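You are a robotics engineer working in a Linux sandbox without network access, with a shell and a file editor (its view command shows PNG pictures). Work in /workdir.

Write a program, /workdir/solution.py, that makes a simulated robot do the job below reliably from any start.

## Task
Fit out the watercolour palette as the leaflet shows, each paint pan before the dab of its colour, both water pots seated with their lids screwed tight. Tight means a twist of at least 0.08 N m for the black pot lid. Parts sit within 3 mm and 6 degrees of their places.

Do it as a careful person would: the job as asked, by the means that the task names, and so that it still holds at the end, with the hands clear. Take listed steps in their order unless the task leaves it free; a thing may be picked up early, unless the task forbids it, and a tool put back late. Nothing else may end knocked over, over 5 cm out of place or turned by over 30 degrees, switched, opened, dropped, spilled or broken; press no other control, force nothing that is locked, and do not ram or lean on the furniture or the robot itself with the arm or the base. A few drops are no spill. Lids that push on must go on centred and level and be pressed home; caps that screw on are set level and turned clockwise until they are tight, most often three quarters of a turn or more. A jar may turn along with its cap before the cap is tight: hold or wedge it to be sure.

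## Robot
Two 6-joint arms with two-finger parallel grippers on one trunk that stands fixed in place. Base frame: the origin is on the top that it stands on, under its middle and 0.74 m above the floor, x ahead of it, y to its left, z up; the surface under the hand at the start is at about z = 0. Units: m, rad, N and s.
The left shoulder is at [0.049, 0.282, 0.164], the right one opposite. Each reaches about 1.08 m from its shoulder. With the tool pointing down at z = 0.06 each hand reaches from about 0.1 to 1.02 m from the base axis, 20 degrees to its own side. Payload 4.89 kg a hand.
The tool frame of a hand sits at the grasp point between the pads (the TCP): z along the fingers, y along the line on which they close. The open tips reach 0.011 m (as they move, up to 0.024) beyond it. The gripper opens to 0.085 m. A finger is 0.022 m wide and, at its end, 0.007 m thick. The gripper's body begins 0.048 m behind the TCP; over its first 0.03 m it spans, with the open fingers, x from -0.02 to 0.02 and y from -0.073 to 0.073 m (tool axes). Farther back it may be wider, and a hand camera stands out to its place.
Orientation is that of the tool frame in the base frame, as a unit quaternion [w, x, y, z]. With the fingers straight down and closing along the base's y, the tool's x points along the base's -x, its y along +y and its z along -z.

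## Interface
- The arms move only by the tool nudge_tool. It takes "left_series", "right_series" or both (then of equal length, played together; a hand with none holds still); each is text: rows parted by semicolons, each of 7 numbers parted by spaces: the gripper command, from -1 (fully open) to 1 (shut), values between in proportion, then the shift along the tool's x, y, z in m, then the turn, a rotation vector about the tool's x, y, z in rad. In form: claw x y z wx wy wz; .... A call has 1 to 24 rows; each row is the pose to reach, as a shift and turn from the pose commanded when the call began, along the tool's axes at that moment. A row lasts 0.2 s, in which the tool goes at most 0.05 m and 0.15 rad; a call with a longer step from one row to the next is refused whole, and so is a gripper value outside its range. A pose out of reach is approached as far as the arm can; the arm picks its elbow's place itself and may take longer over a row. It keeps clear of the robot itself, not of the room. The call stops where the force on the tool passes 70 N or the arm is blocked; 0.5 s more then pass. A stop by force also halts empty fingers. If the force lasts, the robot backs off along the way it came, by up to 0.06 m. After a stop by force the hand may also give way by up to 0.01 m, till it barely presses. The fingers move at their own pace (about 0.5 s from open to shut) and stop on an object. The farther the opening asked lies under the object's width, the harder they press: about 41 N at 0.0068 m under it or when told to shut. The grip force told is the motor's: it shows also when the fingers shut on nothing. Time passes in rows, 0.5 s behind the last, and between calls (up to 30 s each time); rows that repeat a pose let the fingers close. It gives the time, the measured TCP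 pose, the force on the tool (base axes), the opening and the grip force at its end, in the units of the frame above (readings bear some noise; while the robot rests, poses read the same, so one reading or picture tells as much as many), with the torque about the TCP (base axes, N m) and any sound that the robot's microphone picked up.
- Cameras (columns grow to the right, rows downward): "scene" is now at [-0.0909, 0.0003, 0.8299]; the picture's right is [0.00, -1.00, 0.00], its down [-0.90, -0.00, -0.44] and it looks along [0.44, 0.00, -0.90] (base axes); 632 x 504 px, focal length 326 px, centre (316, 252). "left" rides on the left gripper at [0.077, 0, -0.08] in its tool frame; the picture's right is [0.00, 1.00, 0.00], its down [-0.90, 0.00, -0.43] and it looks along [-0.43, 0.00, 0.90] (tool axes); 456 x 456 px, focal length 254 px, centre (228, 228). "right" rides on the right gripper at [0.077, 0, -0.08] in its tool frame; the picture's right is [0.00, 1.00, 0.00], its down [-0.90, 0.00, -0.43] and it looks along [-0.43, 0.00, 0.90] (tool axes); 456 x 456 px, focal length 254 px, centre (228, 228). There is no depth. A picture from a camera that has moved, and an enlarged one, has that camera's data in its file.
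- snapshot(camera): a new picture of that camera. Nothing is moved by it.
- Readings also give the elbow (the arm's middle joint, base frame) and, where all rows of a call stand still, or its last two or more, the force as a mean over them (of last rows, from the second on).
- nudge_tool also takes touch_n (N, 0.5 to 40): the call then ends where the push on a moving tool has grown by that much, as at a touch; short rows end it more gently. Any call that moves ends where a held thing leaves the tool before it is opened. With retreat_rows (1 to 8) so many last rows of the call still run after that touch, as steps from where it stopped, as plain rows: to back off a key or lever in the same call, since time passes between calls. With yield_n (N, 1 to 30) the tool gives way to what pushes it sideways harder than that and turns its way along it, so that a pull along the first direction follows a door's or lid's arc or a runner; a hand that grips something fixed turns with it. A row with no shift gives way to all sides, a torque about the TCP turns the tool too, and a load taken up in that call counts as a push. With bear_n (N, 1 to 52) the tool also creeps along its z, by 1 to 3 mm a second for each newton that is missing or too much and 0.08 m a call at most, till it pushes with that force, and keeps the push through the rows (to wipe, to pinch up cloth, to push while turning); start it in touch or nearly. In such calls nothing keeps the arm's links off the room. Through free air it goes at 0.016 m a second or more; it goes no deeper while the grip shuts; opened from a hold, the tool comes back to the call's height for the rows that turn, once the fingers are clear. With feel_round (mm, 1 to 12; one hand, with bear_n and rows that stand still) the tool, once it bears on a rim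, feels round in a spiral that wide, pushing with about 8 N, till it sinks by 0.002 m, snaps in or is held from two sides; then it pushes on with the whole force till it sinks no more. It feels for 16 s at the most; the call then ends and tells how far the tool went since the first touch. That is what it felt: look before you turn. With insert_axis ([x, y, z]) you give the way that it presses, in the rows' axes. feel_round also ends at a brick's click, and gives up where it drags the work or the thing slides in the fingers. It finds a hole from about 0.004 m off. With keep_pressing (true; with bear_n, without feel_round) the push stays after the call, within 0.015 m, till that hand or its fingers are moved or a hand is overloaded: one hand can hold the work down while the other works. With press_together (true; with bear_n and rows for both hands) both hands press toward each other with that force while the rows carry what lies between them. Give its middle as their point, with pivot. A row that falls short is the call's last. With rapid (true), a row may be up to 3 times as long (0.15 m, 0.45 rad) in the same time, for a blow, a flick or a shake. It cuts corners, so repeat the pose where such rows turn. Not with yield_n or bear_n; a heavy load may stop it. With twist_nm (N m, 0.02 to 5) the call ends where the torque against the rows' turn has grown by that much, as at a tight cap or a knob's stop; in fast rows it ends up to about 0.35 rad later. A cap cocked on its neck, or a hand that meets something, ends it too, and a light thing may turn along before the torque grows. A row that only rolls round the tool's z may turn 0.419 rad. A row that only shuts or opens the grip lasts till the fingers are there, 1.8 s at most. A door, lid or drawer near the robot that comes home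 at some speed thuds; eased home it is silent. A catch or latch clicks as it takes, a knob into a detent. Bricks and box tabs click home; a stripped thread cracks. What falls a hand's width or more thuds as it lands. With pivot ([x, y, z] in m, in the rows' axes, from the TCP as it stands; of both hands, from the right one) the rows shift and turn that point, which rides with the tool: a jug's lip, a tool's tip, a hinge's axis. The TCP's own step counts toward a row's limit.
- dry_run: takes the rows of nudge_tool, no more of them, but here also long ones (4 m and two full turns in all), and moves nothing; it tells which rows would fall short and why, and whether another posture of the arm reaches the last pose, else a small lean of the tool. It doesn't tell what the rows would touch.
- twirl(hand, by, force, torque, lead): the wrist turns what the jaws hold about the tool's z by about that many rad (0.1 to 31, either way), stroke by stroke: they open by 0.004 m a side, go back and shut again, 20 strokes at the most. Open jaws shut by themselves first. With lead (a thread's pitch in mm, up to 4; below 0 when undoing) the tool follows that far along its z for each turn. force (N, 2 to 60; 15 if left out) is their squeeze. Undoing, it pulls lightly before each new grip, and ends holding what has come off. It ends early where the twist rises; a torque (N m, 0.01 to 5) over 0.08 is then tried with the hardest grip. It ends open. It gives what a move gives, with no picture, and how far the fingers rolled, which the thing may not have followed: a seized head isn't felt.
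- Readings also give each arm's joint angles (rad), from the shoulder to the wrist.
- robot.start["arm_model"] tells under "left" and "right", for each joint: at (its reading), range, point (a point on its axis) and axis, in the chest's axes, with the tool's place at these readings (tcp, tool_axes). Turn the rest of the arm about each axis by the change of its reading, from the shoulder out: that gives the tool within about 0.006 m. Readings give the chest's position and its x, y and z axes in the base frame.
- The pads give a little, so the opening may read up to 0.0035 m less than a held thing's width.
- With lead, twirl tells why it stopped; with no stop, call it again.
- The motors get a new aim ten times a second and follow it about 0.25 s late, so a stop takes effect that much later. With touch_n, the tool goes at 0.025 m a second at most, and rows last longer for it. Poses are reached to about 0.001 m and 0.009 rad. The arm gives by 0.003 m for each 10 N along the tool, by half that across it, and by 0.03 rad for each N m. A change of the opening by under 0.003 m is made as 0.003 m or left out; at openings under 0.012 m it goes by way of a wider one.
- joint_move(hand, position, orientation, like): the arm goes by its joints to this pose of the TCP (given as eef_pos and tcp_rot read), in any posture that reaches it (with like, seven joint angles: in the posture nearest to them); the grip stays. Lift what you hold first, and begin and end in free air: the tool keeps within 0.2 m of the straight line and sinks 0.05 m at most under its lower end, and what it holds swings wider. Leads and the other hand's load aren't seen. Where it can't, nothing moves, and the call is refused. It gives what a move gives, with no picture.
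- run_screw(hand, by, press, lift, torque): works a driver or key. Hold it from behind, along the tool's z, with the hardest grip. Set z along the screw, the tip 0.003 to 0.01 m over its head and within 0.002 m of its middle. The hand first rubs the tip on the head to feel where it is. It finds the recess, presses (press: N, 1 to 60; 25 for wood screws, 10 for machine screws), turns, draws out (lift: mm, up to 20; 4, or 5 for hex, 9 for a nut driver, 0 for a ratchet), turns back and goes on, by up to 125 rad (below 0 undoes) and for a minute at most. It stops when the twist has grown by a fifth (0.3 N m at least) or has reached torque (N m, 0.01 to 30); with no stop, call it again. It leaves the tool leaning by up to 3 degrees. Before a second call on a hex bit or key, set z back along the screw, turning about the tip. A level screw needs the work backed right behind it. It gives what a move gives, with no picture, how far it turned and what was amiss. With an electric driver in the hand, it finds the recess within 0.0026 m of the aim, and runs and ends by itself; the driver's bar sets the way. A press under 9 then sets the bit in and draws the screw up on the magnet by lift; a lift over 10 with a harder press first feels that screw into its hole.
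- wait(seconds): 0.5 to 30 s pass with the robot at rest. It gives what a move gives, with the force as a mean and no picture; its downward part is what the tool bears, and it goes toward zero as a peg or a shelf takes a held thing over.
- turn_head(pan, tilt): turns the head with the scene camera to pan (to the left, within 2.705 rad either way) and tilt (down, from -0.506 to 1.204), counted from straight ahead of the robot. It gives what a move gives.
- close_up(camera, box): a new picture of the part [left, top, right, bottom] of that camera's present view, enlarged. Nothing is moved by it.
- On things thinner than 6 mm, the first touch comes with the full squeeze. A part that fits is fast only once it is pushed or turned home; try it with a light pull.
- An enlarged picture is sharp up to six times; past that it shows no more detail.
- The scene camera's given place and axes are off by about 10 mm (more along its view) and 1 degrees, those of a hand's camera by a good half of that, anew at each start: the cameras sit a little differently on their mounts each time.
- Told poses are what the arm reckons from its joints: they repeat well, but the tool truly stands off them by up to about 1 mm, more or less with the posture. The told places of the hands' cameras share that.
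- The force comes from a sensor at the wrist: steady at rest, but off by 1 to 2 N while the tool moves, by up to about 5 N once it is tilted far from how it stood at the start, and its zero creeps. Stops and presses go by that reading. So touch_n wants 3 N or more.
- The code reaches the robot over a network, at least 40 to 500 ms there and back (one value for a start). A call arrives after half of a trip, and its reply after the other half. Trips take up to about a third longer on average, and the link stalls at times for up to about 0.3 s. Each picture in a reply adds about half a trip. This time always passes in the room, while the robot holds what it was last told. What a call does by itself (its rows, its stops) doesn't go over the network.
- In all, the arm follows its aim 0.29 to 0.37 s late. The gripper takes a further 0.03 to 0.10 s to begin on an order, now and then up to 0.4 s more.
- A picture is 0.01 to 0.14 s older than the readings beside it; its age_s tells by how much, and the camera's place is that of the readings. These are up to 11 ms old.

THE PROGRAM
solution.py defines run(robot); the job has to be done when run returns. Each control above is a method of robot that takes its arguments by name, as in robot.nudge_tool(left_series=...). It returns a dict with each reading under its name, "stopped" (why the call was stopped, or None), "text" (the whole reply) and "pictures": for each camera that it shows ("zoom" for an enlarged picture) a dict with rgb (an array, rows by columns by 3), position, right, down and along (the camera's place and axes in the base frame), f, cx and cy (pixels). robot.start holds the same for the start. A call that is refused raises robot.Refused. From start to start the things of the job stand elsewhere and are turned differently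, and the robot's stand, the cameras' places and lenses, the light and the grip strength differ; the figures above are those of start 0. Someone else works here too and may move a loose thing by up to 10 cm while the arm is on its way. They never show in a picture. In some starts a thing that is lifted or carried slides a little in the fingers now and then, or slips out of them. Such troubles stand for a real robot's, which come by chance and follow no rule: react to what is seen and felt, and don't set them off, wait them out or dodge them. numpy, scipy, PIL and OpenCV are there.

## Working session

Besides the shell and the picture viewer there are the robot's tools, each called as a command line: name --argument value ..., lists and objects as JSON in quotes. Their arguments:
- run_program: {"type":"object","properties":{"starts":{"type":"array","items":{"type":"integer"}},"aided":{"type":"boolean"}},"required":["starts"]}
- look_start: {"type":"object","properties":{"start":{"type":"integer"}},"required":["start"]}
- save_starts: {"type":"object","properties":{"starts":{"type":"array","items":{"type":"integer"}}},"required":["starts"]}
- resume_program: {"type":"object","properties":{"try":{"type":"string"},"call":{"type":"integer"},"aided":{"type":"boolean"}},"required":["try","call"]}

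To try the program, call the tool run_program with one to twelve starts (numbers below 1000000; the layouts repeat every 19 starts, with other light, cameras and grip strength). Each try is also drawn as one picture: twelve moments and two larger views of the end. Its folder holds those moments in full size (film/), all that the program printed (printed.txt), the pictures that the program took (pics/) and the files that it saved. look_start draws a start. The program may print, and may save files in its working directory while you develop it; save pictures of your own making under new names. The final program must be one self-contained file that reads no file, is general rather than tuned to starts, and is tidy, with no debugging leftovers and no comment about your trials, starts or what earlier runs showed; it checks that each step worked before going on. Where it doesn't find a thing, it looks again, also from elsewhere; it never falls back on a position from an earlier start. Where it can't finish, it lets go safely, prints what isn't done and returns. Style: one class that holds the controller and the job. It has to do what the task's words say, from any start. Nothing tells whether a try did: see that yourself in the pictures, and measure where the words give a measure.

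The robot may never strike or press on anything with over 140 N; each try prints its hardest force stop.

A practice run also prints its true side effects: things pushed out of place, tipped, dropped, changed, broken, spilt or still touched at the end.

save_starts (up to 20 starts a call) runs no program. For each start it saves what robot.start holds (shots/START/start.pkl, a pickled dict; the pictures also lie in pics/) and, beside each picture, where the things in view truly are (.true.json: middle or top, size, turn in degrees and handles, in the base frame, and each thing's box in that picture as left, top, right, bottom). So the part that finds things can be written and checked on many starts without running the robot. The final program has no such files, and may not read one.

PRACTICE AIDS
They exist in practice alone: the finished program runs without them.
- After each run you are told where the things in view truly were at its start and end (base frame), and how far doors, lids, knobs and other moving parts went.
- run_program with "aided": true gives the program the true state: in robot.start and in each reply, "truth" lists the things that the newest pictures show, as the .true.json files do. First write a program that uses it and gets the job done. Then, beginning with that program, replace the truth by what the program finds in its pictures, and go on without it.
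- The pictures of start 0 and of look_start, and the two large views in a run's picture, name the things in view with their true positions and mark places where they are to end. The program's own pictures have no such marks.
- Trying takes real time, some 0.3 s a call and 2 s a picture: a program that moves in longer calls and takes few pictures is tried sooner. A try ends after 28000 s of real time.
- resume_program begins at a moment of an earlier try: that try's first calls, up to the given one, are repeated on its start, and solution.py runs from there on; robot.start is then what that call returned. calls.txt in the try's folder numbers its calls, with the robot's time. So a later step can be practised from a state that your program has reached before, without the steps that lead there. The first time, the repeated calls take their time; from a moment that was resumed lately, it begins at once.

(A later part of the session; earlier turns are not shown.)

```bash
cd /workdir; wc -l src/*.py; cat src/00_head.py
```

```text
  243 src/00_head.py
  200 src/10_vision.py
  220 src/20_motion.py
  145 src/30_setup.py
  168 src/40_detect.py
   94 src/45_stock.py
  156 src/50_plan.py
  253 src/60_handle.py
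   77 src/70_job.py
 1556 total
"""Fits out the watercolour palette: paint pans, water pots, lids, brushes and dishes.

Every part is found by fitting an edge model of it to the pictures. Grasps and
paths are planned against a height map of what has been found.
"""
import itertools
from types import SimpleNamespace

import cv2
import numpy as np
from scipy.optimize import least_squares, linear_sum_assignment
from scipy.spatial.transform import Rotation

X, Y, Z = np.eye(3)
NONE = np.zeros(3)
DOWN = np.diag([-1.0, 1.0, -1.0])
SIDE = {"left": 1, "right": -1}
OTHER = {"left": "right", "right": "left"}

# The robot.
ARM_BASE = np.array([0.06, 0.42, 0.164])
UPPER_ARM, FOREARM, WRIST_OFFSET, WRIST_LINK, HAND_LENGTH = 0.425, 0.392, 0.134, 0.1, 0.242
ELBOW_LIMIT, ROLL_LIMIT = 2.80, 2.88
FULL_OPENING = 0.085
ROW_SHIFT, ROW_TURN, MAX_ROWS = 0.047, 0.143, 24
ROBOT_FEET = [(0.06, 0.42, 0.08, 0.1), (0.06, -0.42, 0.08, 0.1), (-0.01, 0, 0.06, 0.9)]  # x, y, radius, top
PARKING = np.array([0.48, 0.37, 0.34])

# The furnishings. The palette's frame lies in the middle of its top face.
PALETTE_SIZE, PALETTE_TOP = (0.296, 0.220), 0.020
MAT_SIZE, MAT_TOP = (0.300, 0.260), 0.009
LEAFLET_WIDTH, LEAFLET_SLOPE, LEAFLET_LEAN = 0.420, 0.297, 0.55
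PAN_PITCH = 0.033
PAN_PLACES = [(-0.128 + PAN_PITCH * column, 0.072 - 0.060 * row) for row in range(2) for column in range(6)]
DAB_OFFSET = 0.026
POT_PLACES = [(0.112, 0.074), (0.112, 0.004)]
DISH_PLACES = [(0.044, -0.072), (0.110, -0.072)]
BRUSH_PLACES = {"red": (-0.068, -0.052), "blue": (-0.068, -0.088)}
REST_OFFSET, REST_FLOOR, REST_TOP = 0.026, 0.008, 0.016

# The parts: their boxes, and how deep they sit in their places.
SIZE = {
    "pan": np.array([0.021, 0.032, 0.015]),
    "pot": np.array([0.036, 0.036, 0.038]),
    "lid": np.array([0.037, 0.037, 0.015]),
    "dish": np.array([0.050, 0.050, 0.018]),
    "brush": np.array([0.145, 0.012, 0.012]),
}
STOCK = {"pan": 12, "pot": 2, "lid": 2, "dish": 2, "brush": 2}
SEAT_DEPTH = {"pan": 0.005, "pot": 0.009, "dish": 0.004, "brush": -REST_FLOOR}
SEAT_SHIFT, SEAT_TURN = 0.0023, np.radians(4.5)
POT_BODY = 0.026
TALLEST_PART = 0.047

# The lids' thread. The twist is what a lid is tightened to, with a margin over the 0.08 N m asked.
THREAD_PITCH, THREAD_TRAVEL, TIGHT_TWIST = 0.003, 0.0048, 0.13
STROKE, STROKE_ROW, LAST_STEP, LAST_STEPS = 2.4, 0.12, 0.04, 15

# Handling. A grip's depth is how far the finger tips reach past the part's middle.
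GRIP_DEPTHS = {"pan": (0.005, 0.0025, 0.0007, -0.001), "pot": (0.008, 0.005, 0.002, -0.001), "lid": (0.0035, 0.0015),
               "dish": (0.003, 0.001, -0.001), "brush": (0.009, 0.0065, 0.004)}
GRIP_PLAY, SQUEEZE, HOVER = 0.009, 0.012, 0.045
MOST_TRIES = 16

# The leeway of a fit for a thing that stands level: shifts in m, then turns in rad.
LEVEL = (1, 1, 1e-5, 1e-5, 1e-5, 1)

# The height map.
MAP_CORNER, MAP_CELL, MAP_SHAPE = np.array([-0.2, -0.9]), 0.002, (600, 1000)


def unit(vector):
    return vector / np.maximum(np.linalg.norm(vector, axis=-1, keepdims=True), 1e-12)


def turn(vector):
    return Rotation.from_rotvec(vector).as_matrix()


def turn_vector(matrix):
    return Rotation.from_matrix(matrix).as_rotvec()


def wrap(angle):
    return (angle + np.pi) % (2 * np.pi) - np.pi


def angle_between(first, second):
    return np.arccos(np.clip(np.dot(first, second), -1, 1))


def swing(start, end):
    """The shortest rotation vector that takes one unit vector to another."""
    return unit(np.cross(start, end)) * angle_between(start, end)


def frame(position, rotation=np.eye(3)):
    pose = np.eye(4)
    pose[:3, :3], pose[:3, 3] = rotation, position
    return pose


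def inverse(pose):
    return frame(-pose[:3, :3].T @ pose[:3, 3], pose[:3, :3].T)


def shifted(pose, shift):
    return frame(pose[:3, 3] + shift, pose[:3, :3])


def carry(pose, points):
    return np.asarray(points) @ pose[:3, :3].T + pose[:3, 3]


def gap(pose, other):
    """The distance and the angle between two poses."""
    return np.linalg.norm((pose - other)[:3, 3]), np.linalg.norm(turn_vector(pose[:3, :3].T @ other[:3, :3]))


def grid(*axes):
    return np.stack(np.meshgrid(*axes, indexing="ij"), -1).reshape(-1, len(axes))


def span(half, step):
    """Evenly spaced values from -half to half."""
    return np.linspace(-half, half, 2 * int(round(half / step)) + 1)


def sample(image, pixels):
    """Bilinear samples of an image at a two-dimensional array of pixels; zero outside it."""
    return cv2.remap(image, np.ascontiguousarray(pixels, np.float32), None, cv2.INTER_LINEAR)


# An edge model is an array with one row for each point on an edge: its place, the
# edge's direction, the normals of the two faces that meet there, the direction of its
# brighter side where that is known, and a radius. With a radius, the point lies on the
# axis of something round and stands for its outline.

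def edge_line(start, end, step, face=NONE, other_face=NONE, bright=NONE):
    start, end = np.array(start, float), np.array(end, float)
    count = max(2, round(np.linalg.norm(end - start) / step))
    points = start + np.outer((np.arange(count) + 0.5) / count, end - start)
    return np.c_[points, np.tile(np.r_[unit(end - start), face, other_face, bright, 0], (count, 1))]


def edge_rectangle(middle, size, step, face=Z, wall=0, bright=0):
    """A level rectangle. Wall and bright count outward; a wall of 0 is a flat mark."""
    edges = []
    for out, along in ((X, Y), (-X, Y), (Y, X), (-Y, X)):
        centre, half = np.array(middle) + out * np.r_[size, 0] / 2, along * np.r_[size, 0] / 2
        edges.append(edge_line(centre - half, centre + half, step, face, wall * out if wall else face, bright * out))
    return np.vstack(edges)


def edge_oval(middle, radii, count, face=Z, wall=0, bright=0):
    angles = (np.arange(count) + 0.5) * 2 * np.pi / count
    radii = np.r_[np.broadcast_to(radii, 2), 0]
    out = np.c_[np.cos(angles), np.sin(angles), np.zeros(count)]
    faces = np.tile(face, (count, 1))
    return np.c_[middle + out * radii, unit(np.cross(Z, out) * radii), faces,
                 wall * out if wall else faces, bright * out, np.zeros(count)]


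def edge_box(size, bottom, top, step):
    edges = [edge_rectangle(top * Z, size, step, Z, 1, -1), edge_rectangle(bottom * Z, size, step, -Z, 1)]
    for x, y in grid([-1, 1], [-1, 1]):
        corner = np.array([x * size[0], y * size[1], 0]) / 2
        edges.append(edge_line(corner + bottom * Z, corner + top * Z, step, x * X, y * Y))
    return np.vstack(edges)


def edge_round(heights, radii, step):
    """The two outlines of a shape that is round about z."""
    edges = np.vstack([edge_line(heights[0] * Z, heights[-1] * Z, step), edge_line(heights[-1] * Z, heights[0] * Z, step)])
    edges[:, 15] = np.interp(edges[:, 2], heights, radii)
    return edges


def posed(model, pose):
    edges = model.copy()
    edges[:, :15] = (model[:, :15].reshape(-1, 3) @ pose[:3, :3].T).reshape(-1, 15)
    edges[:, :3] += pose[:3, 3]
    return edges


def edge_models():
    palette = [edge_rectangle(NONE, PALETTE_SIZE, 0.006, Z, 1)]
    palette += [edge_rectangle((-0.0455, y + DAB_OFFSET, 0), (0.198, 0.014), 0.005, bright=-1) for _, y in PAN_PLACES[::6]]
    dabs = [edge_oval((x, y + DAB_OFFSET, 0), (0.01233, 0.0053), 14, bright=1) for x, y in PAN_PLACES]
    pockets = [edge_rectangle((x, y, 0), (0.0237, 0.0347), 0.006, bright=1) for x, y in PAN_PLACES]
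    pockets += [edge_rectangle((x, y, 0), (0.039, 0.039), 0.004, bright=1) for x, y in POT_PLACES]
    pockets += [edge_oval((x, y, 0), 0.0264, 40, bright=1) for x, y in DISH_PLACES]
    sheet = edge_rectangle(LEAFLET_SLOPE / 2 * X, (LEAFLET_SLOPE, LEAFLET_WIDTH), 0.008)

    pan = [edge_box(SIZE["pan"][:2], -0.0075, 0.0075, 0.0025),
           edge_rectangle(0.0075 * Z, SIZE["pan"][:2] - 0.002, 0.002, bright=1)]
    pot = [edge_box(SIZE["pot"][:2], -0.019, POT_BODY - 0.019, 0.004), edge_round((0.011, 0.019), (0.015, 0.015), 0.003),
           edge_oval(0.019 * Z, 0.015, 36, bright=-1), edge_oval(0.019 * Z, 0.0124, 36, bright=1)]
    dish = [edge_oval(0.0083 * Z, 0.0249, 60, Z, 1, -1), edge_oval(0.009 * Z, 0.0223, 60, bright=1),
            edge_oval(-0.007 * Z, 0.025, 50, -Z, 1), edge_round((-0.007, 0.008), (0.025, 0.025), 0.003)]
    lid = [edge_oval(0.0072 * Z, 0.018, 48, Z, 1), edge_oval(-0.0073 * Z, 0.0182, 48, -Z, 1),
           edge_round((-0.0075, 0.0065), (0.0188, 0.0188), 0.003)]
    brush = [edge_round((-0.0725, -0.0425, 0.034), (0.0025, 0.006, 0.006), 0.002),
             edge_oval(0.034 * Z, 0.006, 24, NONE, 1), edge_oval(0.0545 * Z, 0.004, 16, NONE, 1),
             edge_oval(-0.0725 * Z, 0.0025, 12, NONE, 1)]
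    return {
        "board": np.vstack(palette),
        "palette": np.vstack(palette + dabs),
        "pockets": np.vstack(palette + dabs + pockets),
        "mat": edge_rectangle(NONE, MAT_SIZE, 0.008, Z, 1, -1),
        "leaflet": posed(sheet, frame(0.005 * Z, turn((LEAFLET_LEAN - np.pi / 2) * Y))),
        "pan": np.vstack(pan),
        "pot": np.vstack(pot),
        "dish": np.vstack(dish),
        "lid": np.vstack(lid),
        "brush": posed(np.vstack(brush), frame(NONE, turn(np.pi / 2 * Y))),
    }


class PaletteJob:
    """The controller of both arms and the job that it does with them."""

    def __init__(self, robot):
        self.robot = robot
        self.reading = dict(robot.start)
        self.models = edge_models()
        self.aim = {hand: self.measured(hand) for hand in SIDE}
        self.opening = {hand: FULL_OPENING for hand in SIDE}
        self.mount = {hand: inverse(self.told_camera(robot.start["pictures"][hand])) @ self.aim[hand] for hand in SIDE}
        self.correction = {camera: np.eye(4) for camera in ("left", "right", "scene")}
        self.palette = self.leaflet = None
        self.mats = {}
        self.cradles = []
        self.parts = []
        self.slots = []
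        self.stock = dict(STOCK)
        self.load = None
        self.failures = []
        self.phantoms = []
        self.surveyed = []
        self.parked = {hand: True for hand in SIDE}
        self.grips = {kind: self.possible_grips(kind) for kind in SIZE}
```

```bash
cd /workdir; cat src/10_vision.py
```

```text
    # ----------------------------------------------------------------- pictures

    @staticmethod
    def told_camera(picture):
        axes = np.array([picture["right"], picture["down"], picture["along"]]).T
        return frame(picture["position"], Rotation.from_matrix(axes).as_matrix())

    @staticmethod
    def project(view, points):
        local = (points - view.pose[:3, 3]) @ view.pose[:3, :3]
        return local[..., :2] / np.maximum(local[..., 2:], 1e-3) * view.focal + view.centre

    @staticmethod
    def joined(images, axis):
        """Joins images, evening out their exposures."""
        gains = [1.0]
        for before, after in zip(images, images[1:]):
            gains.append(gains[-1] * np.median((before.take(-1, axis) + 1) / (after.take(0, axis) + 1)))
        return np.concatenate([image * np.float32(gain / np.mean(gains)) for image, gain in zip(images, gains)], axis)

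    def make_view(self, camera, pictures):
        """One view from rows of pictures that adjoin each other."""
        first = pictures[0][0]
        rows = [self.joined([picture["rgb"].astype(np.float32) for picture in row], 1) for row in pictures]
        rgb = self.joined(rows, 0)
        told = self.told_camera(first)
        view = SimpleNamespace(
            camera=camera, told=told, pose=told @ self.correction[camera], focal=first["f"],
            centre=np.array([first["cx"], first["cy"]]) - 0.5, fields={},
            image=cv2.GaussianBlur(rgb, (0, 0), 0.7), clear=np.ones(rgb.shape[:2], np.float32))
        if camera != "scene":
            view.tool = told @ self.mount[camera]
            view.opening = self.reading[f"{camera}_gripper_width"]
        return view

    def photo(self, camera, points=None, tiles=1):
        """A picture of the whole view, or an enlarged one (tiles by tiles) of the given points."""
        if points is None:
            reply = self.robot.snapshot(camera=camera)
            return self.make_view(camera, [[reply["pictures"][camera]]])
        whole = self.robot.start["pictures"][camera]
        told = self.told_camera(whole) if camera == "scene" else self.aim[camera] @ inverse(self.mount[camera])
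        if camera == "scene":
            told = self.head_camera
        lens = SimpleNamespace(pose=told @ self.correction[camera], focal=whole["f"], centre=(whole["cx"], whole["cy"]))
        full = np.array(whole["rgb"].shape[1::-1])
        pixels = np.clip(self.project(lens, points), 0, full)
        share = np.clip((np.ptp(pixels, axis=0) / full).max() / tiles, 1 / 6, 1 / tiles)
        size = (full * share).astype(int)
        corner = np.clip((pixels.min(0) + pixels.max(0) - size * tiles) / 2, 0, full - size * tiles).astype(int)
        boxes = [[np.r_[corner + size * (i, j), corner + size * (i + 1, j + 1)].tolist() for i in range(tiles)] for j in range(tiles)]
        return self.make_view(camera, [[self.robot.close_up(camera=camera, box=box)["pictures"]["zoom"] for box in row] for row in boxes])

    def hide(self, view, points):
        """Marks the outline of a solid that stands in the way as not to be looked at."""
        hull = cv2.convexHull(np.clip(self.project(view, points), -2e4, 2e4).astype(np.int32))
        cv2.fillConvexPoly(view.clear, hull, 0)

    def hide_fingers(self, view):
        half, tip = view.opening / 2, self.tip_length(view.opening)
        for side in (-1, 1):
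            pad = grid([-0.012, 0.012], [half - 0.001, half + 0.009], [tip + 0.001, tip - 0.035])
            links = np.vstack([grid([-0.015, 0.015], [half - 0.001, half + 0.016], [tip - 0.03]),
                               grid([-0.02, 0.02], [half - 0.003, half + 0.036], [tip - 0.05]),
                               grid([-0.02, 0.02], [0.008, 0.075], [-0.06])])
            for solid in (pad, links):
                self.hide(view, carry(view.tool, solid * (1, side, 1)))
        self.hide(view, carry(view.tool, grid([-0.022, 0.022], [-0.07, 0.07], [-0.046, -0.07])))
        return view

    # -------------------------------------------------------------- edge models

    def edges_in_sight(self, view, edges):
        """The edges that face the camera, with their pixels and their directions in the picture."""
        rays = unit(view.pose[:3, 3] - edges[:, :3])
        facing = np.maximum((rays * edges[:, 6:9]).sum(1), (rays * edges[:, 9:12]).sum(1))
        endwise = np.abs((rays * edges[:, 3:6]).sum(1))
        keep = ((facing > 0.12) | (edges[:, 15] > 0)) & (endwise < 0.97)
        edges = edges[keep]
        edges[:, :3] += unit(np.cross(edges[:, 3:6], rays[keep])) * edges[:, 15:]
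        pixels = self.project(view, edges[:, :3])
        return edges, pixels, unit(self.project(view, edges[:, :3] + 1e-3 * edges[:, 3:6]) - pixels)

    def match(self, view, model, pose, reach):
        """Looks across each model edge for the picture's edge within reach.

        Returns the model's points, the normals of the planes through the camera and
        the edges found, and how distinct these edges are, from 0 to 1.
        """
        edges, pixels, along = self.edges_in_sight(view, posed(model, pose))
        if len(edges):
            seen = sample(view.clear, pixels[None])[0] > 0.99
            edges, pixels, along = edges[seen], pixels[seen], along[seen]
        if not len(edges):
            return np.zeros((0, 3)), np.zeros((0, 3)), np.zeros(0)
        across = np.c_[-along[:, 1], along[:, 0]]
        scale = view.focal / np.linalg.norm(edges[:, :3] - view.pose[:3, 3], axis=1)
        radius = np.maximum(reach * scale, 1.0)
        offsets = span(np.ceil(radius.max()) + 2, 0.5)
        ruler = pixels[:, None] + across[:, None] * offsets[:, None]
        sideways = (along * np.clip(0.0004 * scale, 0.8, 3)[:, None])[:, None]
        profile = sum(sample(view.image, ruler + k * sideways) for k in (-1, 0, 1)) / 3
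        usable = sample(view.clear, ruler) > 0.99
        change = profile[:, 4:] - profile[:, :-4]
        steepness = np.linalg.norm(change, axis=2)
        contrast = steepness / (profile[:, 2:-2].mean(2) + 25) * (usable[:, 4:] & usable[:, :-4])

        brighter = np.sign(((self.project(view, edges[:, :3] + 1e-3 * edges[:, 12:15]) - pixels) * across).sum(1).round(6))
        brighter[edges[:, 8] < 0.5] = 0
        contrast[brighter[:, None] * change.sum(2) < 0] = 0

        offsets, contrast = offsets[3:-3], contrast[:, 1:-1]
        peak = (steepness[:, 1:-1] >= steepness[:, :-2]) & (steepness[:, 1:-1] > steepness[:, 2:])
        nearness = np.exp(-(offsets / radius[:, None]) ** 2) * (np.abs(offsets) <= radius[:, None] + 0.25)
        distinct = peak * contrast ** 2 / (contrast ** 2 + 0.07 ** 2)
        rows, best = np.arange(len(edges)), (distinct * contrast ** 0.25 * nearness).argmax(1)
        before, at, after = (steepness[rows, best + k] for k in range(3))
        found = offsets[best] + np.clip(0.25 * (before - after) / np.minimum(before - 2 * at + after, -1e-6), -0.25, 0.25)
        rays = np.c_[(pixels + across * found[:, None] - view.centre) / view.focal, np.ones(len(edges))]
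        planes = unit(np.cross(rays, np.c_[along, np.zeros(len(edges))])) @ view.pose[:3, :3].T
        return edges[:, :3], planes, distinct[rows, best] * (nearness[rows, best] > 0)

    def fit(self, model, pose, views, reaches, leeway, axes=np.eye(3)):
        """Draws a model onto the edges in the views.

        Leeway tells how far it may be expected to shift along and turn about the axes.
        """
        start, stiffness = pose, (0.0005 / np.array(leeway, float)) ** 2
        for reach in reaches:
            matches = [self.match(view, model, pose, reach) for view in views]
            points, planes, weights = (np.concatenate(part) for part in zip(*matches))
            levels = np.concatenate([found[1] @ view.pose[:3, 3] for view, found in zip(views, matches)])
            local = carry(inverse(pose), points)
            for _ in range(3):
                arms = local @ pose[:3, :3].T
                misses = ((arms + pose[:3, 3]) * planes).sum(1) - levels
                slopes = np.c_[planes @ axes, np.cross(arms, planes) @ axes]
                weighted = slopes.T * weights / (1 + (misses / (0.35 * reach)) ** 2)
                strayed = np.r_[(pose[:3, 3] - start[:3, 3]) @ axes, turn_vector(pose[:3, :3] @ start[:3, :3].T) @ axes]
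                step = -np.linalg.solve(weighted @ slopes + np.diag(stiffness), weighted @ misses + stiffness * strayed)
                pose = frame(pose[:3, 3] + axes @ step[:3], turn(axes @ step[3:]) @ pose[:3, :3])
        return pose

    def support(self, model, pose, views, reach=0.0006):
        """For each model point in sight, how well the pictures bear it out, from 0 to 1."""
        return np.concatenate([self.match(view, model, pose, reach)[2] for view in views])

    def agreement(self, model, pose, views, reach=0.0006):
        support = self.support(model, pose, views, reach)
        return support.sum() / max(len(support), 25)

    @staticmethod
    def edge_field(view, blur):
        """The edges of a picture as vectors at twice their angle, spread by some pixels."""
        blur = round(2 * blur + 0.5) / 2
        if blur not in view.fields:
            level = view.image.mean(2, keepdims=True) + 25
            dx, dy = (cv2.Sobel(view.image, -1, k, 1 - k, scale=0.25) / level for k in (1, 0))
            xx, yy, xy = (dx * dx).sum(2), (dy * dy).sum(2), (dx * dy).sum(2)
            field = np.dstack([xx - yy, 2 * xy]) * (view.clear / (xx + yy + 0.12 ** 2))[..., None]
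            view.fields[blur] = cv2.GaussianBlur(field, (0, 0), blur)
        return view.fields[blur]

    def search(self, model, poses, shifts, views, blur):
        """Tries a model at each of the poses with each of the shifts.

        Returns the poses with their best shifts, the best of them first.
        """
        found = []
        for pose in poses:
            edges, total, count = posed(model, pose), np.zeros(len(shifts)), 1
            for view in views:
                seen, _, along = self.edges_in_sight(view, edges)
                if len(seen):
                    field = self.edge_field(view, blur * view.focal / np.linalg.norm(pose[:3, 3] - view.pose[:3, 3]))
                    axes = view.pose[:3, :3].astype(np.float32)
                    local = (shifts.astype(np.float32) @ axes)[:, None] + (seen[:, :3] - view.pose[:3, 3]).astype(np.float32) @ axes
                    pixels = local[..., :2] * (view.focal / local[..., 2:]) + view.centre.astype(np.float32)
                    wanted = np.c_[along[:, 1] ** 2 - along[:, 0] ** 2, -2 * along[:, 0] * along[:, 1]]
                    total += sample(field, pixels).reshape(len(shifts), -1) @ wanted.ravel().astype(np.float32)
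                    count += len(seen)
            found.append((total.max() / np.sqrt(count), shifted(pose, shifts[total.argmax()])))
        return [pose for _, pose in sorted(found, key=lambda entry: -entry[0])]

    def find_flat(self, name, middle, extent, yaws, views):
        """Finds a thing that stands level on the table within an extent around the middle."""
        model, guesses = self.models[name], [frame(middle, turn(yaw * Z)) for yaw in yaws]
        shifts = grid(span(0.024, 0.008), span(0.024, 0.008), [0])
        rough = [self.search(model[::3], guesses, block + shifts, views, 0.005)[0]
                 for block in grid(span(extent[0], 0.05), span(extent[1], 0.05), [0])]
        poses = [self.fit(model, pose, views, (0.012, 0.008, 0.005, 0.003), LEVEL) for pose in rough]
        scores = [self.agreement(model, pose, views, 0.002) for pose in poses]
        return poses[np.argmax(scores)], max(scores)

    def without(self, views, parts):
        """Copies of the views in which the parts are hidden."""
        views = [SimpleNamespace(**{**vars(view), "clear": view.clear.copy(), "fields": {}}) for view in views]
        for view, part in itertools.product(views, parts):
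            self.hide(view, carry(part.pose, self.outline(part.kind) * (1 + 0.003 / SIZE[part.kind])))
        return views
```

```bash
cd /workdir; cat src/20_motion.py src/30_setup.py
```

```text
    # ------------------------------------------------------------------- motion

    def measured(self, hand):
        w, x, y, z = self.reading[f"{hand}_tcp_rot"]
        return frame(self.reading[f"{hand}_eef_pos"], Rotation.from_quat([x, y, z, w]).as_matrix())

    @staticmethod
    def tip_length(opening):
        """How far the finger tips reach beyond the grasp point."""
        return np.sqrt(0.0575 ** 2 - (opening / 2 - 0.0055) ** 2) - 0.033

    def series(self, hand, poses, opening):
        claw = np.clip(1 - 2 * opening / FULL_OPENING, -1, 1)
        steps = [inverse(self.aim[hand]) @ pose for pose in poses]
        rows = [np.r_[claw, step[:3, 3], turn_vector(step[:3, :3])] for step in steps]
        return {f"{hand}_series": ";".join(" ".join(f"{value:.5f}" for value in row) for row in rows)}

    def play(self, hand, poses, opening=None, **options):
        """Runs the hand through the poses, one a row. Returns why it was stopped, or None."""
        if opening is not None:
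            self.opening[hand] = opening
        poses = list(poses)
        while poses:
            rows = MAX_ROWS
            while max(np.linalg.norm(turn_vector(self.aim[hand][:3, :3].T @ pose[:3, :3])) for pose in poses[:rows]) > 3.0:
                rows -= 1
            now, poses = poses[:rows], poses[rows:]
            reply = self.robot.nudge_tool(**self.series(hand, now, self.opening[hand]), **options)
            self.reading.update(reply)
            short = np.linalg.norm(self.measured(hand)[:3, 3] - now[-1][:3, 3]) > 0.01
            if reply["stopped"] or short:
                self.aim[hand] = self.measured(hand)
                return reply["stopped"] or "fell short"
            self.aim[hand] = now[-1]
        return None

    def settle(self, hand):
        """Waits until the hand stands still, and counts further moves from where it then is."""
        for _ in range(6):
            before = self.measured(hand)
            self.reading.update(self.robot.wait(seconds=0.5))
            if np.abs(self.measured(hand) - before)[:3].max(0) @ (0.1, 0.1, 0.1, 1) < 0.0008:
                break
        self.aim[hand] = self.measured(hand)

    @staticmethod
    def posture(hand, poses):
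        """The arm's heading and its wrist's roll at a pose, or at each of many, and whether it gets there."""
        side, across, axis = SIDE[hand], poses[..., :3, 0], poses[..., :3, 2]
        wrist = poses[..., :3, 3] - HAND_LENGTH * axis - ARM_BASE * (1, side, 1)
        distance = np.hypot(wrist[..., 0], wrist[..., 1])
        heading = np.arctan2(wrist[..., 1], wrist[..., 0]) + side * np.arcsin(WRIST_OFFSET / np.maximum(distance, WRIST_OFFSET))
        ahead = np.stack([np.cos(heading), np.sin(heading), 0 * heading], -1)
        link = unit(np.cross(axis, np.cross(Z, ahead)))
        joint = wrist - WRIST_LINK * link
        bend = ((joint * ahead).sum(-1) ** 2 + joint[..., 2] ** 2 - UPPER_ARM ** 2 - FOREARM ** 2) / (2 * UPPER_ARM * FOREARM)
        roll = np.arctan2((np.cross(link, across) * axis).sum(-1), -(link * across).sum(-1))
        fine = (distance > WRIST_OFFSET + 0.03) & (np.cos(ELBOW_LIMIT) < bend) & (bend < 0.95) & (np.abs(roll) < ROLL_LIMIT)
        return SimpleNamespace(heading=heading, roll=roll, fine=fine)

    def bearing(self, hand, pose):
        """The tool's lean and its yaw, the latter counted the way that the wrist can turn."""
        lean = swing(-Z, pose[:3, 2])
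        upright = turn(-lean) @ pose[:3, :3] @ DOWN
        yaw = np.arctan2(upright[1, 0], upright[0, 0])
        posture = self.posture(hand, pose)
        near = posture.heading + posture.roll
        return np.r_[lean, near + wrap(yaw - near)]

    def glide(self, hand, start, end, step=ROW_SHIFT):
        """The rows of an eased move that keeps the wrist away from the arm's own base."""
        bearings = self.bearing(hand, start), self.bearing(hand, end)
        base = ARM_BASE * (1, SIDE[hand], 1)

        def wrist_offset(pose):
            return (pose[:3, 3] - HAND_LENGTH * pose[:3, 2] - base) * (1, 1, 0)

        nearest = min(np.linalg.norm(wrist_offset(start)), np.linalg.norm(wrist_offset(end)), 0.3)

        def at(share):
            bearing = bearings[0] + share * (bearings[1] - bearings[0])
            pose = frame(start[:3, 3] + share * (end[:3, 3] - start[:3, 3]), turn(bearing[:3]) @ turn(bearing[3] * Z) @ DOWN)
            offset = wrist_offset(pose)
            return shifted(pose, unit(offset) * max(0, nearest - np.linalg.norm(offset)))

        rows = max(np.linalg.norm(end[:3, 3] - start[:3, 3]) / step, np.linalg.norm(bearings[1] - bearings[0]) / ROW_TURN)
        for count in itertools.count(int(rows) + 1):
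            paces = np.ones(count + 1)
            paces[[0, -1]] = 0.5
            poses = [start] + [at(share) for share in np.cumsum(paces) / paces.sum()]
            moves = [inverse(before) @ after for before, after in zip(poses, poses[1:])]
            if all(np.linalg.norm(move[:3, 3]) < 0.049 and np.trace(move[:3, :3]) > 1 + 2 * np.cos(0.147) for move in moves):
                return poses[1:]

    def in_reach(self, hand, poses, opening):
        """Asks the robot whether the arm can follow the poses without meeting the robot itself."""
        picks = np.unique(np.linspace(0, len(poses) - 1, min(len(poses), MAX_ROWS)).round().astype(int))
        try:
            reply = self.robot.dry_run(**self.series(hand, [poses[k] for k in picks], opening))
        except self.robot.Refused:
            return False
        return "fall short" not in reply["text"]

    # ------------------------------------------------------------------ the room

    @staticmethod
    def outline(kind):
        """Points whose hull is a part's solid."""
        half = SIZE[kind] / 2
        if kind in ("lid", "dish"):
            return np.vstack([edge_oval(z * Z, half[0], 16)[:, :3] for z in (-half[2], half[2])])
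        return grid([-1, 1], [-1, 1], [-1, 1]) * half

    @staticmethod
    def filling(kind):
        """Points spread through a part's box."""
        return grid(*(span(half, min(half, 0.012)) for half in SIZE[kind] / 2))

    @staticmethod
    def cells(points):
        return np.clip(((points[..., :2] - MAP_CORNER.astype(np.float32)) / MAP_CELL).astype(np.int32), 0, np.array(MAP_SHAPE) - 1)

    def height_map(self, parts):
        """The heights of the furnishings and of the given parts."""
        heights = np.zeros(MAP_SHAPE, np.float32)

        def block(points):
            cells = self.cells(points)
            low, high = cells.min(0), cells.max(0) + 1
            patch = np.zeros(high - low, np.float32)
            cv2.fillConvexPoly(patch, cv2.convexHull((cells - low)[:, ::-1].astype(np.int32)), float(points[:, 2].max()))
            area = heights[low[0]:high[0], low[1]:high[1]]
            np.maximum(area, patch, out=area)

        def slab(pose, x, y, length, width, top):
            block(carry(pose, grid([x - length / 2, x + length / 2], [y - width / 2, y + width / 2], [top])))

        for x, y, radius, top in ROBOT_FEET:
            block(edge_oval((x, y, top), radius, 16)[:, :3])
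        for mat in self.mats.values():
            slab(mat, 0, 0, *MAT_SIZE, 0)
        slab(self.palette, 0, 0, *PALETTE_SIZE, 0)
        rests = self.cradles + [self.palette @ frame((x, y, 0)) for x, y in BRUSH_PLACES.values()]
        for rest, way in itertools.product(rests, (-1, 1)):
            slab(rest, way * REST_OFFSET, 0, 0.008, 0.020, REST_TOP)
        depth, top = LEAFLET_SLOPE * np.sin(LEAFLET_LEAN), LEAFLET_SLOPE * np.cos(LEAFLET_LEAN)
        for share in np.linspace(0, 1, 21):
            slab(self.leaflet, depth, 0, 2 * depth * (1 - share) + 0.02, LEAFLET_WIDTH + 0.02, share * top + 0.015)
        for part in parts:
            block(carry(part.pose, self.outline(part.kind)))
        return heights

    def others(self, *parts):
        return [other for other in self.parts if all(other is not part for part in parts)]

    def hand_points(self, opening):
        """Points on the fingers, and points on the rest of the hand, in the tool's frame."""
        half, tip = opening / 2, self.tip_length(opening)
        fingers = [grid(span(0.011, 0.0055), half + np.array([0, 0.004, 0.0075]), tip - np.array([0, 0.007, 0.015, 0.024]))]
        body = [grid(span(0.014, 0.014), half + np.array([0, 0.007, 0.014]), [tip - 0.032]),
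                grid(span(0.015, 0.015), half + np.array([0, 0.014, 0.028]), [tip - 0.044]),
                grid(span(0.02, 0.02), [0, 0.02, 0.04, 0.056, 0.073], [-0.048, -0.078]),
                grid([0.04, 0.06, 0.08, 0.098], [0, 0.024], [-0.068, -0.09, -0.115])]
        body += [edge_oval(z * Z, radius, 12)[:, :3] for z, radius in ((-0.08, 0.04), (-0.13, 0.042), (-0.18, 0.045), (-0.24, 0.06), (-0.29, 0.05))]
        return [np.vstack([points, points * (1, -1, 1)]) for points in (np.vstack(fingers), np.vstack(body))]

    def headroom(self, heights, poses, points):
        """For each pose, how far the points that ride on the tool stay above the height map at the least."""
        poses = np.asarray(poses, np.float32).reshape(-1, 4, 4)
        world = points.astype(np.float32) @ poses[:, :3, :3].transpose(0, 2, 1) + poses[:, None, :3, 3]
        cells = self.cells(world)
        return (world[..., 2] - heights[cells[..., 0], cells[..., 1]]).min(1)

    @staticmethod
    def widened(heights, margin):
        size = 2 * int(round(margin / MAP_CELL)) + 1
        return cv2.dilate(heights, cv2.getStructuringElement(cv2.MORPH_ELLIPSE, (size, size)))

    def routes(self, hand, start, goal, heights, points):
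        """Ways up, across and down to the goal that clear the height map, the lowest first."""
        heights = self.widened(heights, 0.008)
        if np.linalg.norm((goal - start)[:2, 3]) > 0.03:
            heights = np.maximum(heights, TALLEST_PART)
        low = min(start[2, 3], goal[2, 3])
        ends = min(self.headroom(heights, [start, goal], points).min(), 0.005) - 0.002
        for lift, draw_in in itertools.product((0, 0.01, 0.02, 0.03, 0.045, 0.07, 0.11, 0.17, 0.3), (0, 0.09)):
            stops = [shifted(pose, max(0, low + lift - pose[2, 3]) * Z) for pose in (start, goal)]
            if draw_in:
                stops[1:1] = [shifted(stop, -X * np.clip(stop[0, 3] - 0.38, 0, draw_in)) for stop in stops]
            across = [pose for leg in zip(stops, stops[1:]) for pose in self.glide(hand, *leg, step=0.012)]
            if self.headroom(heights, across, points).min() < 0.005:
                continue
            legs = [self.glide(hand, *leg) for leg in zip([start] + stops, stops + [goal]) if not np.allclose(*leg)]
            poses = [pose for leg in legs for pose in leg] or [goal]
            if self.headroom(heights, poses, points).min() > ends and self.posture(hand, np.array(poses)).fine.all():
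                yield poses

    def go(self, hand, goal, opening=None):
        """Takes the hand, with what it holds, to a pose through free air. Returns whether it got there."""
        opening = self.opening[hand] if opening is None else opening
        if not self.posture(hand, goal).fine:
            return False
        if not self.parked[OTHER[hand]] and not self.park(OTHER[hand]):
            return False
        return self.travel(hand, goal, opening)

    def travel(self, hand, goal, opening):
        points = self.hand_points(opening) + self.hand_points(self.reading[f"{hand}_gripper_width"])
        if self.load is not None:
            points.append(carry(inverse(self.load.grip), self.filling(self.load.part.kind)))
        heights = self.height_map(self.others(self.load and self.load.part))
        for poses in itertools.islice(self.routes(hand, self.aim[hand], goal, heights, np.vstack(points)), 3):
            if self.in_reach(hand, poses, opening):
                self.parked[hand] = False
                return self.play(hand, poses + [goal], opening) is None
        return False

    def park(self, hand):
        self.parked[hand] = self.travel(hand, frame(PARKING * (1, SIDE[hand], 1), DOWN), self.opening[hand])
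        return self.parked[hand]

    # ---------------------------------------------------------- finding the scene

    def clear_the_view(self):
        """Raises both hands over everything on the table and sets them aside."""
        for hand in SIDE:
            start = self.aim[hand]
            raised = shifted(start, max(0, PARKING[2] - start[2, 3]) * Z)
            aside = frame(PARKING * (1, SIDE[hand], 1), DOWN)
            self.parked[hand] = self.play(hand, self.glide(hand, start, raised) + self.glide(hand, raised, aside)) is None

    def overview(self):
        """The scene camera's whole view, and an enlarged one of the work."""
        whole = self.photo("scene")
        self.head_camera = whole.told
        return whole, self.photo("scene", grid([0.1, 0.6], [-0.5, 0.56], [0]))

    def find_palette(self, view):
        """The palette's pose as a view of the scene camera has it, and how well it fits."""
        pose, _ = self.find_flat("board", np.array([0.32, 0.03, PALETTE_TOP]), (0.2, 0.26), np.radians(range(0, 360, 4)), [view])
        both = [pose, pose @ frame(NONE, turn(np.pi * Z))]
        both = [self.fit(self.models["palette"], pose, [view], (0.008, 0.005, 0.003, 0.002), [1, 1, 0.02, 0.02, 0.02, 1]) for pose in both]
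        scores = [self.agreement(self.models["palette"], pose, [view], 0.001) for pose in both]
        return both[np.argmax(scores)], max(scores)

    @staticmethod
    def levelled(pose, height):
        return frame((*pose[:2, 3], height), turn(np.arctan2(pose[1, 0], pose[0, 0]) * Z))

    def look_from(self, hand, eye, target):
        """The tool pose that has the camera at the eye and the target clear of the fingers."""
        rotation = turn(swing(DOWN @ unit(np.array([-0.17, 0, 1])), unit(target - eye))) @ DOWN
        return frame(eye - rotation @ inverse(self.mount[hand])[:3, 3], rotation)

    def sight_palette(self, view):
        """The palette's pose as one view of a hand's camera has it, and how well it fits."""
        model = self.models["palette"]
        guesses = [self.palette @ frame(NONE, turn(yaw * Z)) for yaw in span(0.06, 0.02)]
        best = self.search(model, guesses, grid(span(0.036, 0.003), span(0.036, 0.003), span(0.008, 0.008)), [view], 0.002)[0]
        poses = [self.fit(model, best @ frame(columns * PAN_PITCH * X), [view], (0.005, 0.004, 0.003, 0.002, 0.0015, 0.001),
                          [1, 1, 1, 0.03, 0.03, 1]) for columns in (-1, 0, 1)]
        scores = [self.agreement(model, pose, [view], 0.001) for pose in poses]
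        return poses[np.argmax(scores)], max(scores)

    def calibrate(self, hand):
        """Finds how a hand's camera sits on its mount, from views of the palette. Returns these views."""
        middle, views, sightings = self.palette[:3, 3], [], []
        for yaw, offset, height in ((-1.0, (0.0, 0.06), 0.24), (-0.3, (-0.03, -0.07), 0.16), (0.4, (0.03, 0.07), 0.17),
                                    (1.1, (0.0, -0.06), 0.24), (0.7, (0.0, 0.0), 0.28), (-0.6, (0.0, 0.0), 0.28)):
            rotation = turn(-SIDE[hand] * (yaw + 0.4) * Z) @ DOWN
            if len(views) < 4 and self.go(hand, frame(middle + rotation @ (-0.02 - offset[0], offset[1], -height), rotation), FULL_OPENING):
                self.settle(hand)
                view = self.hide_fingers(self.photo(hand))
                pose, score = self.sight_palette(view)
                if score > 0.8:
                    views.append(view)
                    sightings.append(inverse(view.pose) @ pose)
        if len(views) < 3:
            return []
        correction, palette = self.solve_mount(views, sightings)
        if max(gap(view.told @ correction @ seen, palette)[0] for view, seen in zip(views, sightings)) > 0.004:
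            return []
        self.correction[hand], self.palette = correction, palette
        for view, seen in zip(views, sightings):
            view.pose = self.palette @ inverse(seen)
        return views

    def solve_mount(self, views, sightings):
        """The camera's correction and the palette's pose that make all sightings of it agree."""
        corners = grid([-0.12, 0.12], [-0.09, 0.09], [0])

        def unpack(values):
            return frame(values[:3], turn(values[3:6])), self.palette @ frame((*values[6:8], 0), turn(values[8] * Z))

        def misses(values):
            correction, palette = unpack(values)
            errors = [carry(view.told @ correction @ seen, corners) - carry(palette, corners) for view, seen in zip(views, sightings)]
            return np.r_[np.ravel(errors) / 0.0005, values[:3] / 0.008, values[3:6] / 0.012]

        return unpack(least_squares(misses, np.zeros(9), x_scale=1e-3, loss="soft_l1", f_scale=2).x)

    def find_furnishings(self, pan, tilt):
        """Finds the palette with its dabs, the leaflet's stand and the two mats. Returns whether it did."""
        self.clear_the_view()
        self.reading.update(self.robot.turn_head(pan=pan, tilt=tilt))
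        whole, view = self.overview()
        seen, score = self.find_palette(view)
        if score < 0.4:
            return False
        self.palette = self.levelled(seen, PALETTE_TOP)
        self.leaflet, _ = self.find_flat("leaflet", np.array([0.56, 0.04, 0]), (0.15, 0.25), span(0.5, 0.035), [whole])
        self.make_slots(self.calibrate("left"))
        if any(slot.kind == "pan" and slot.tint is None for slot in self.slots) or not self.calibrate("right"):
            return False
        self.correction["scene"] = inverse(view.told) @ self.palette @ inverse(seen) @ view.pose
        for picture in (whole, view):
            picture.pose = picture.told @ self.correction["scene"]
        self.leaflet = self.fit(self.models["leaflet"], self.leaflet, [whole], (0.025, 0.015, 0.008, 0.004), LEVEL)
        for hand, side in SIDE.items():
            middle = np.array([0.33, self.palette[1, 3] + side * 0.33, MAT_TOP])
            self.mats[hand], _ = self.find_flat("mat", middle, (0.1, 0.1), span(0.5, 0.035), [view])
        return True

    def make_slots(self, views):
        """Lists the places on the palette in the leaflet's order, each pan's with the colour of its dab."""
        def add(name, kind, x, y, bottom, tint=None, colour=None, base=None):
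            self.slots.append(SimpleNamespace(name=name, kind=kind, place=frame((x, y, bottom + SIZE[kind][2] / 2)),
                                              tint=tint, colour=colour, base=base, loose=kind == "lid", part=None, tries=0))

        self.slots = []
        dab, strip = grid(span(0.006, 0.002), span(0.002, 0.001), [0]), grid([-0.0135, 0.0135], [-0.004, -0.003, 0.003, 0.004], [0])
        for number, (x, y) in enumerate(PAN_PLACES):
            tint = self.tint(views, self.palette @ frame((x, y + DAB_OFFSET, 0)), dab, strip)
            add(f"paint pan {number + 1}", "pan", x, y, -SEAT_DEPTH["pan"], tint=tint)
        for number, (x, y) in enumerate(POT_PLACES):
            add(f"water pot {number + 1}", "pot", x, y, -SEAT_DEPTH["pot"])
        for pot in self.slots[-2:]:
            add(f"lid of {pot.name}", "lid", *pot.place[:2, 3], POT_BODY - SEAT_DEPTH["pot"], base=pot)
        for colour, (x, y) in BRUSH_PLACES.items():
            add(f"{colour} brush", "brush", x, y, -SEAT_DEPTH["brush"], colour=colour)
        for number, (x, y) in enumerate(DISH_PLACES):
            add(f"mixing dish {number + 1}", "dish", x, y, -SEAT_DEPTH["dish"])

    def move_palette(self, pose):
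        """Notes a new pose of the palette, and with it of the parts that sit in it."""
        for slot in self.slots:
            if slot.part:
                slot.part.pose = pose @ inverse(self.palette) @ slot.part.pose
        self.palette = pose

    def follow_palette(self, hand, views):
        """Notes where the views show the palette. Where they miss it, looks for it afresh and returns False."""
        model = self.models["pockets"]
        pose = self.fit(model, self.palette, views, (0.003, 0.002, 0.0015, 0.001, 0.0007), [1, 1, 0.0005, 0.002, 0.002, 1])
        support = self.support(model, pose, views, 0.0007)
        if len(support) < 80 * len(views):
            return True
        if support.mean() > 0.5:
            self.move_palette(self.levelled(pose, PALETTE_TOP))
            return True
        self.park(hand)
        pose, score = self.find_palette(self.without(self.overview()[1:], self.others(self.load and self.load.part))[0])
        if score > 0.4:
            self.move_palette(self.levelled(pose, PALETTE_TOP))
        return False
```

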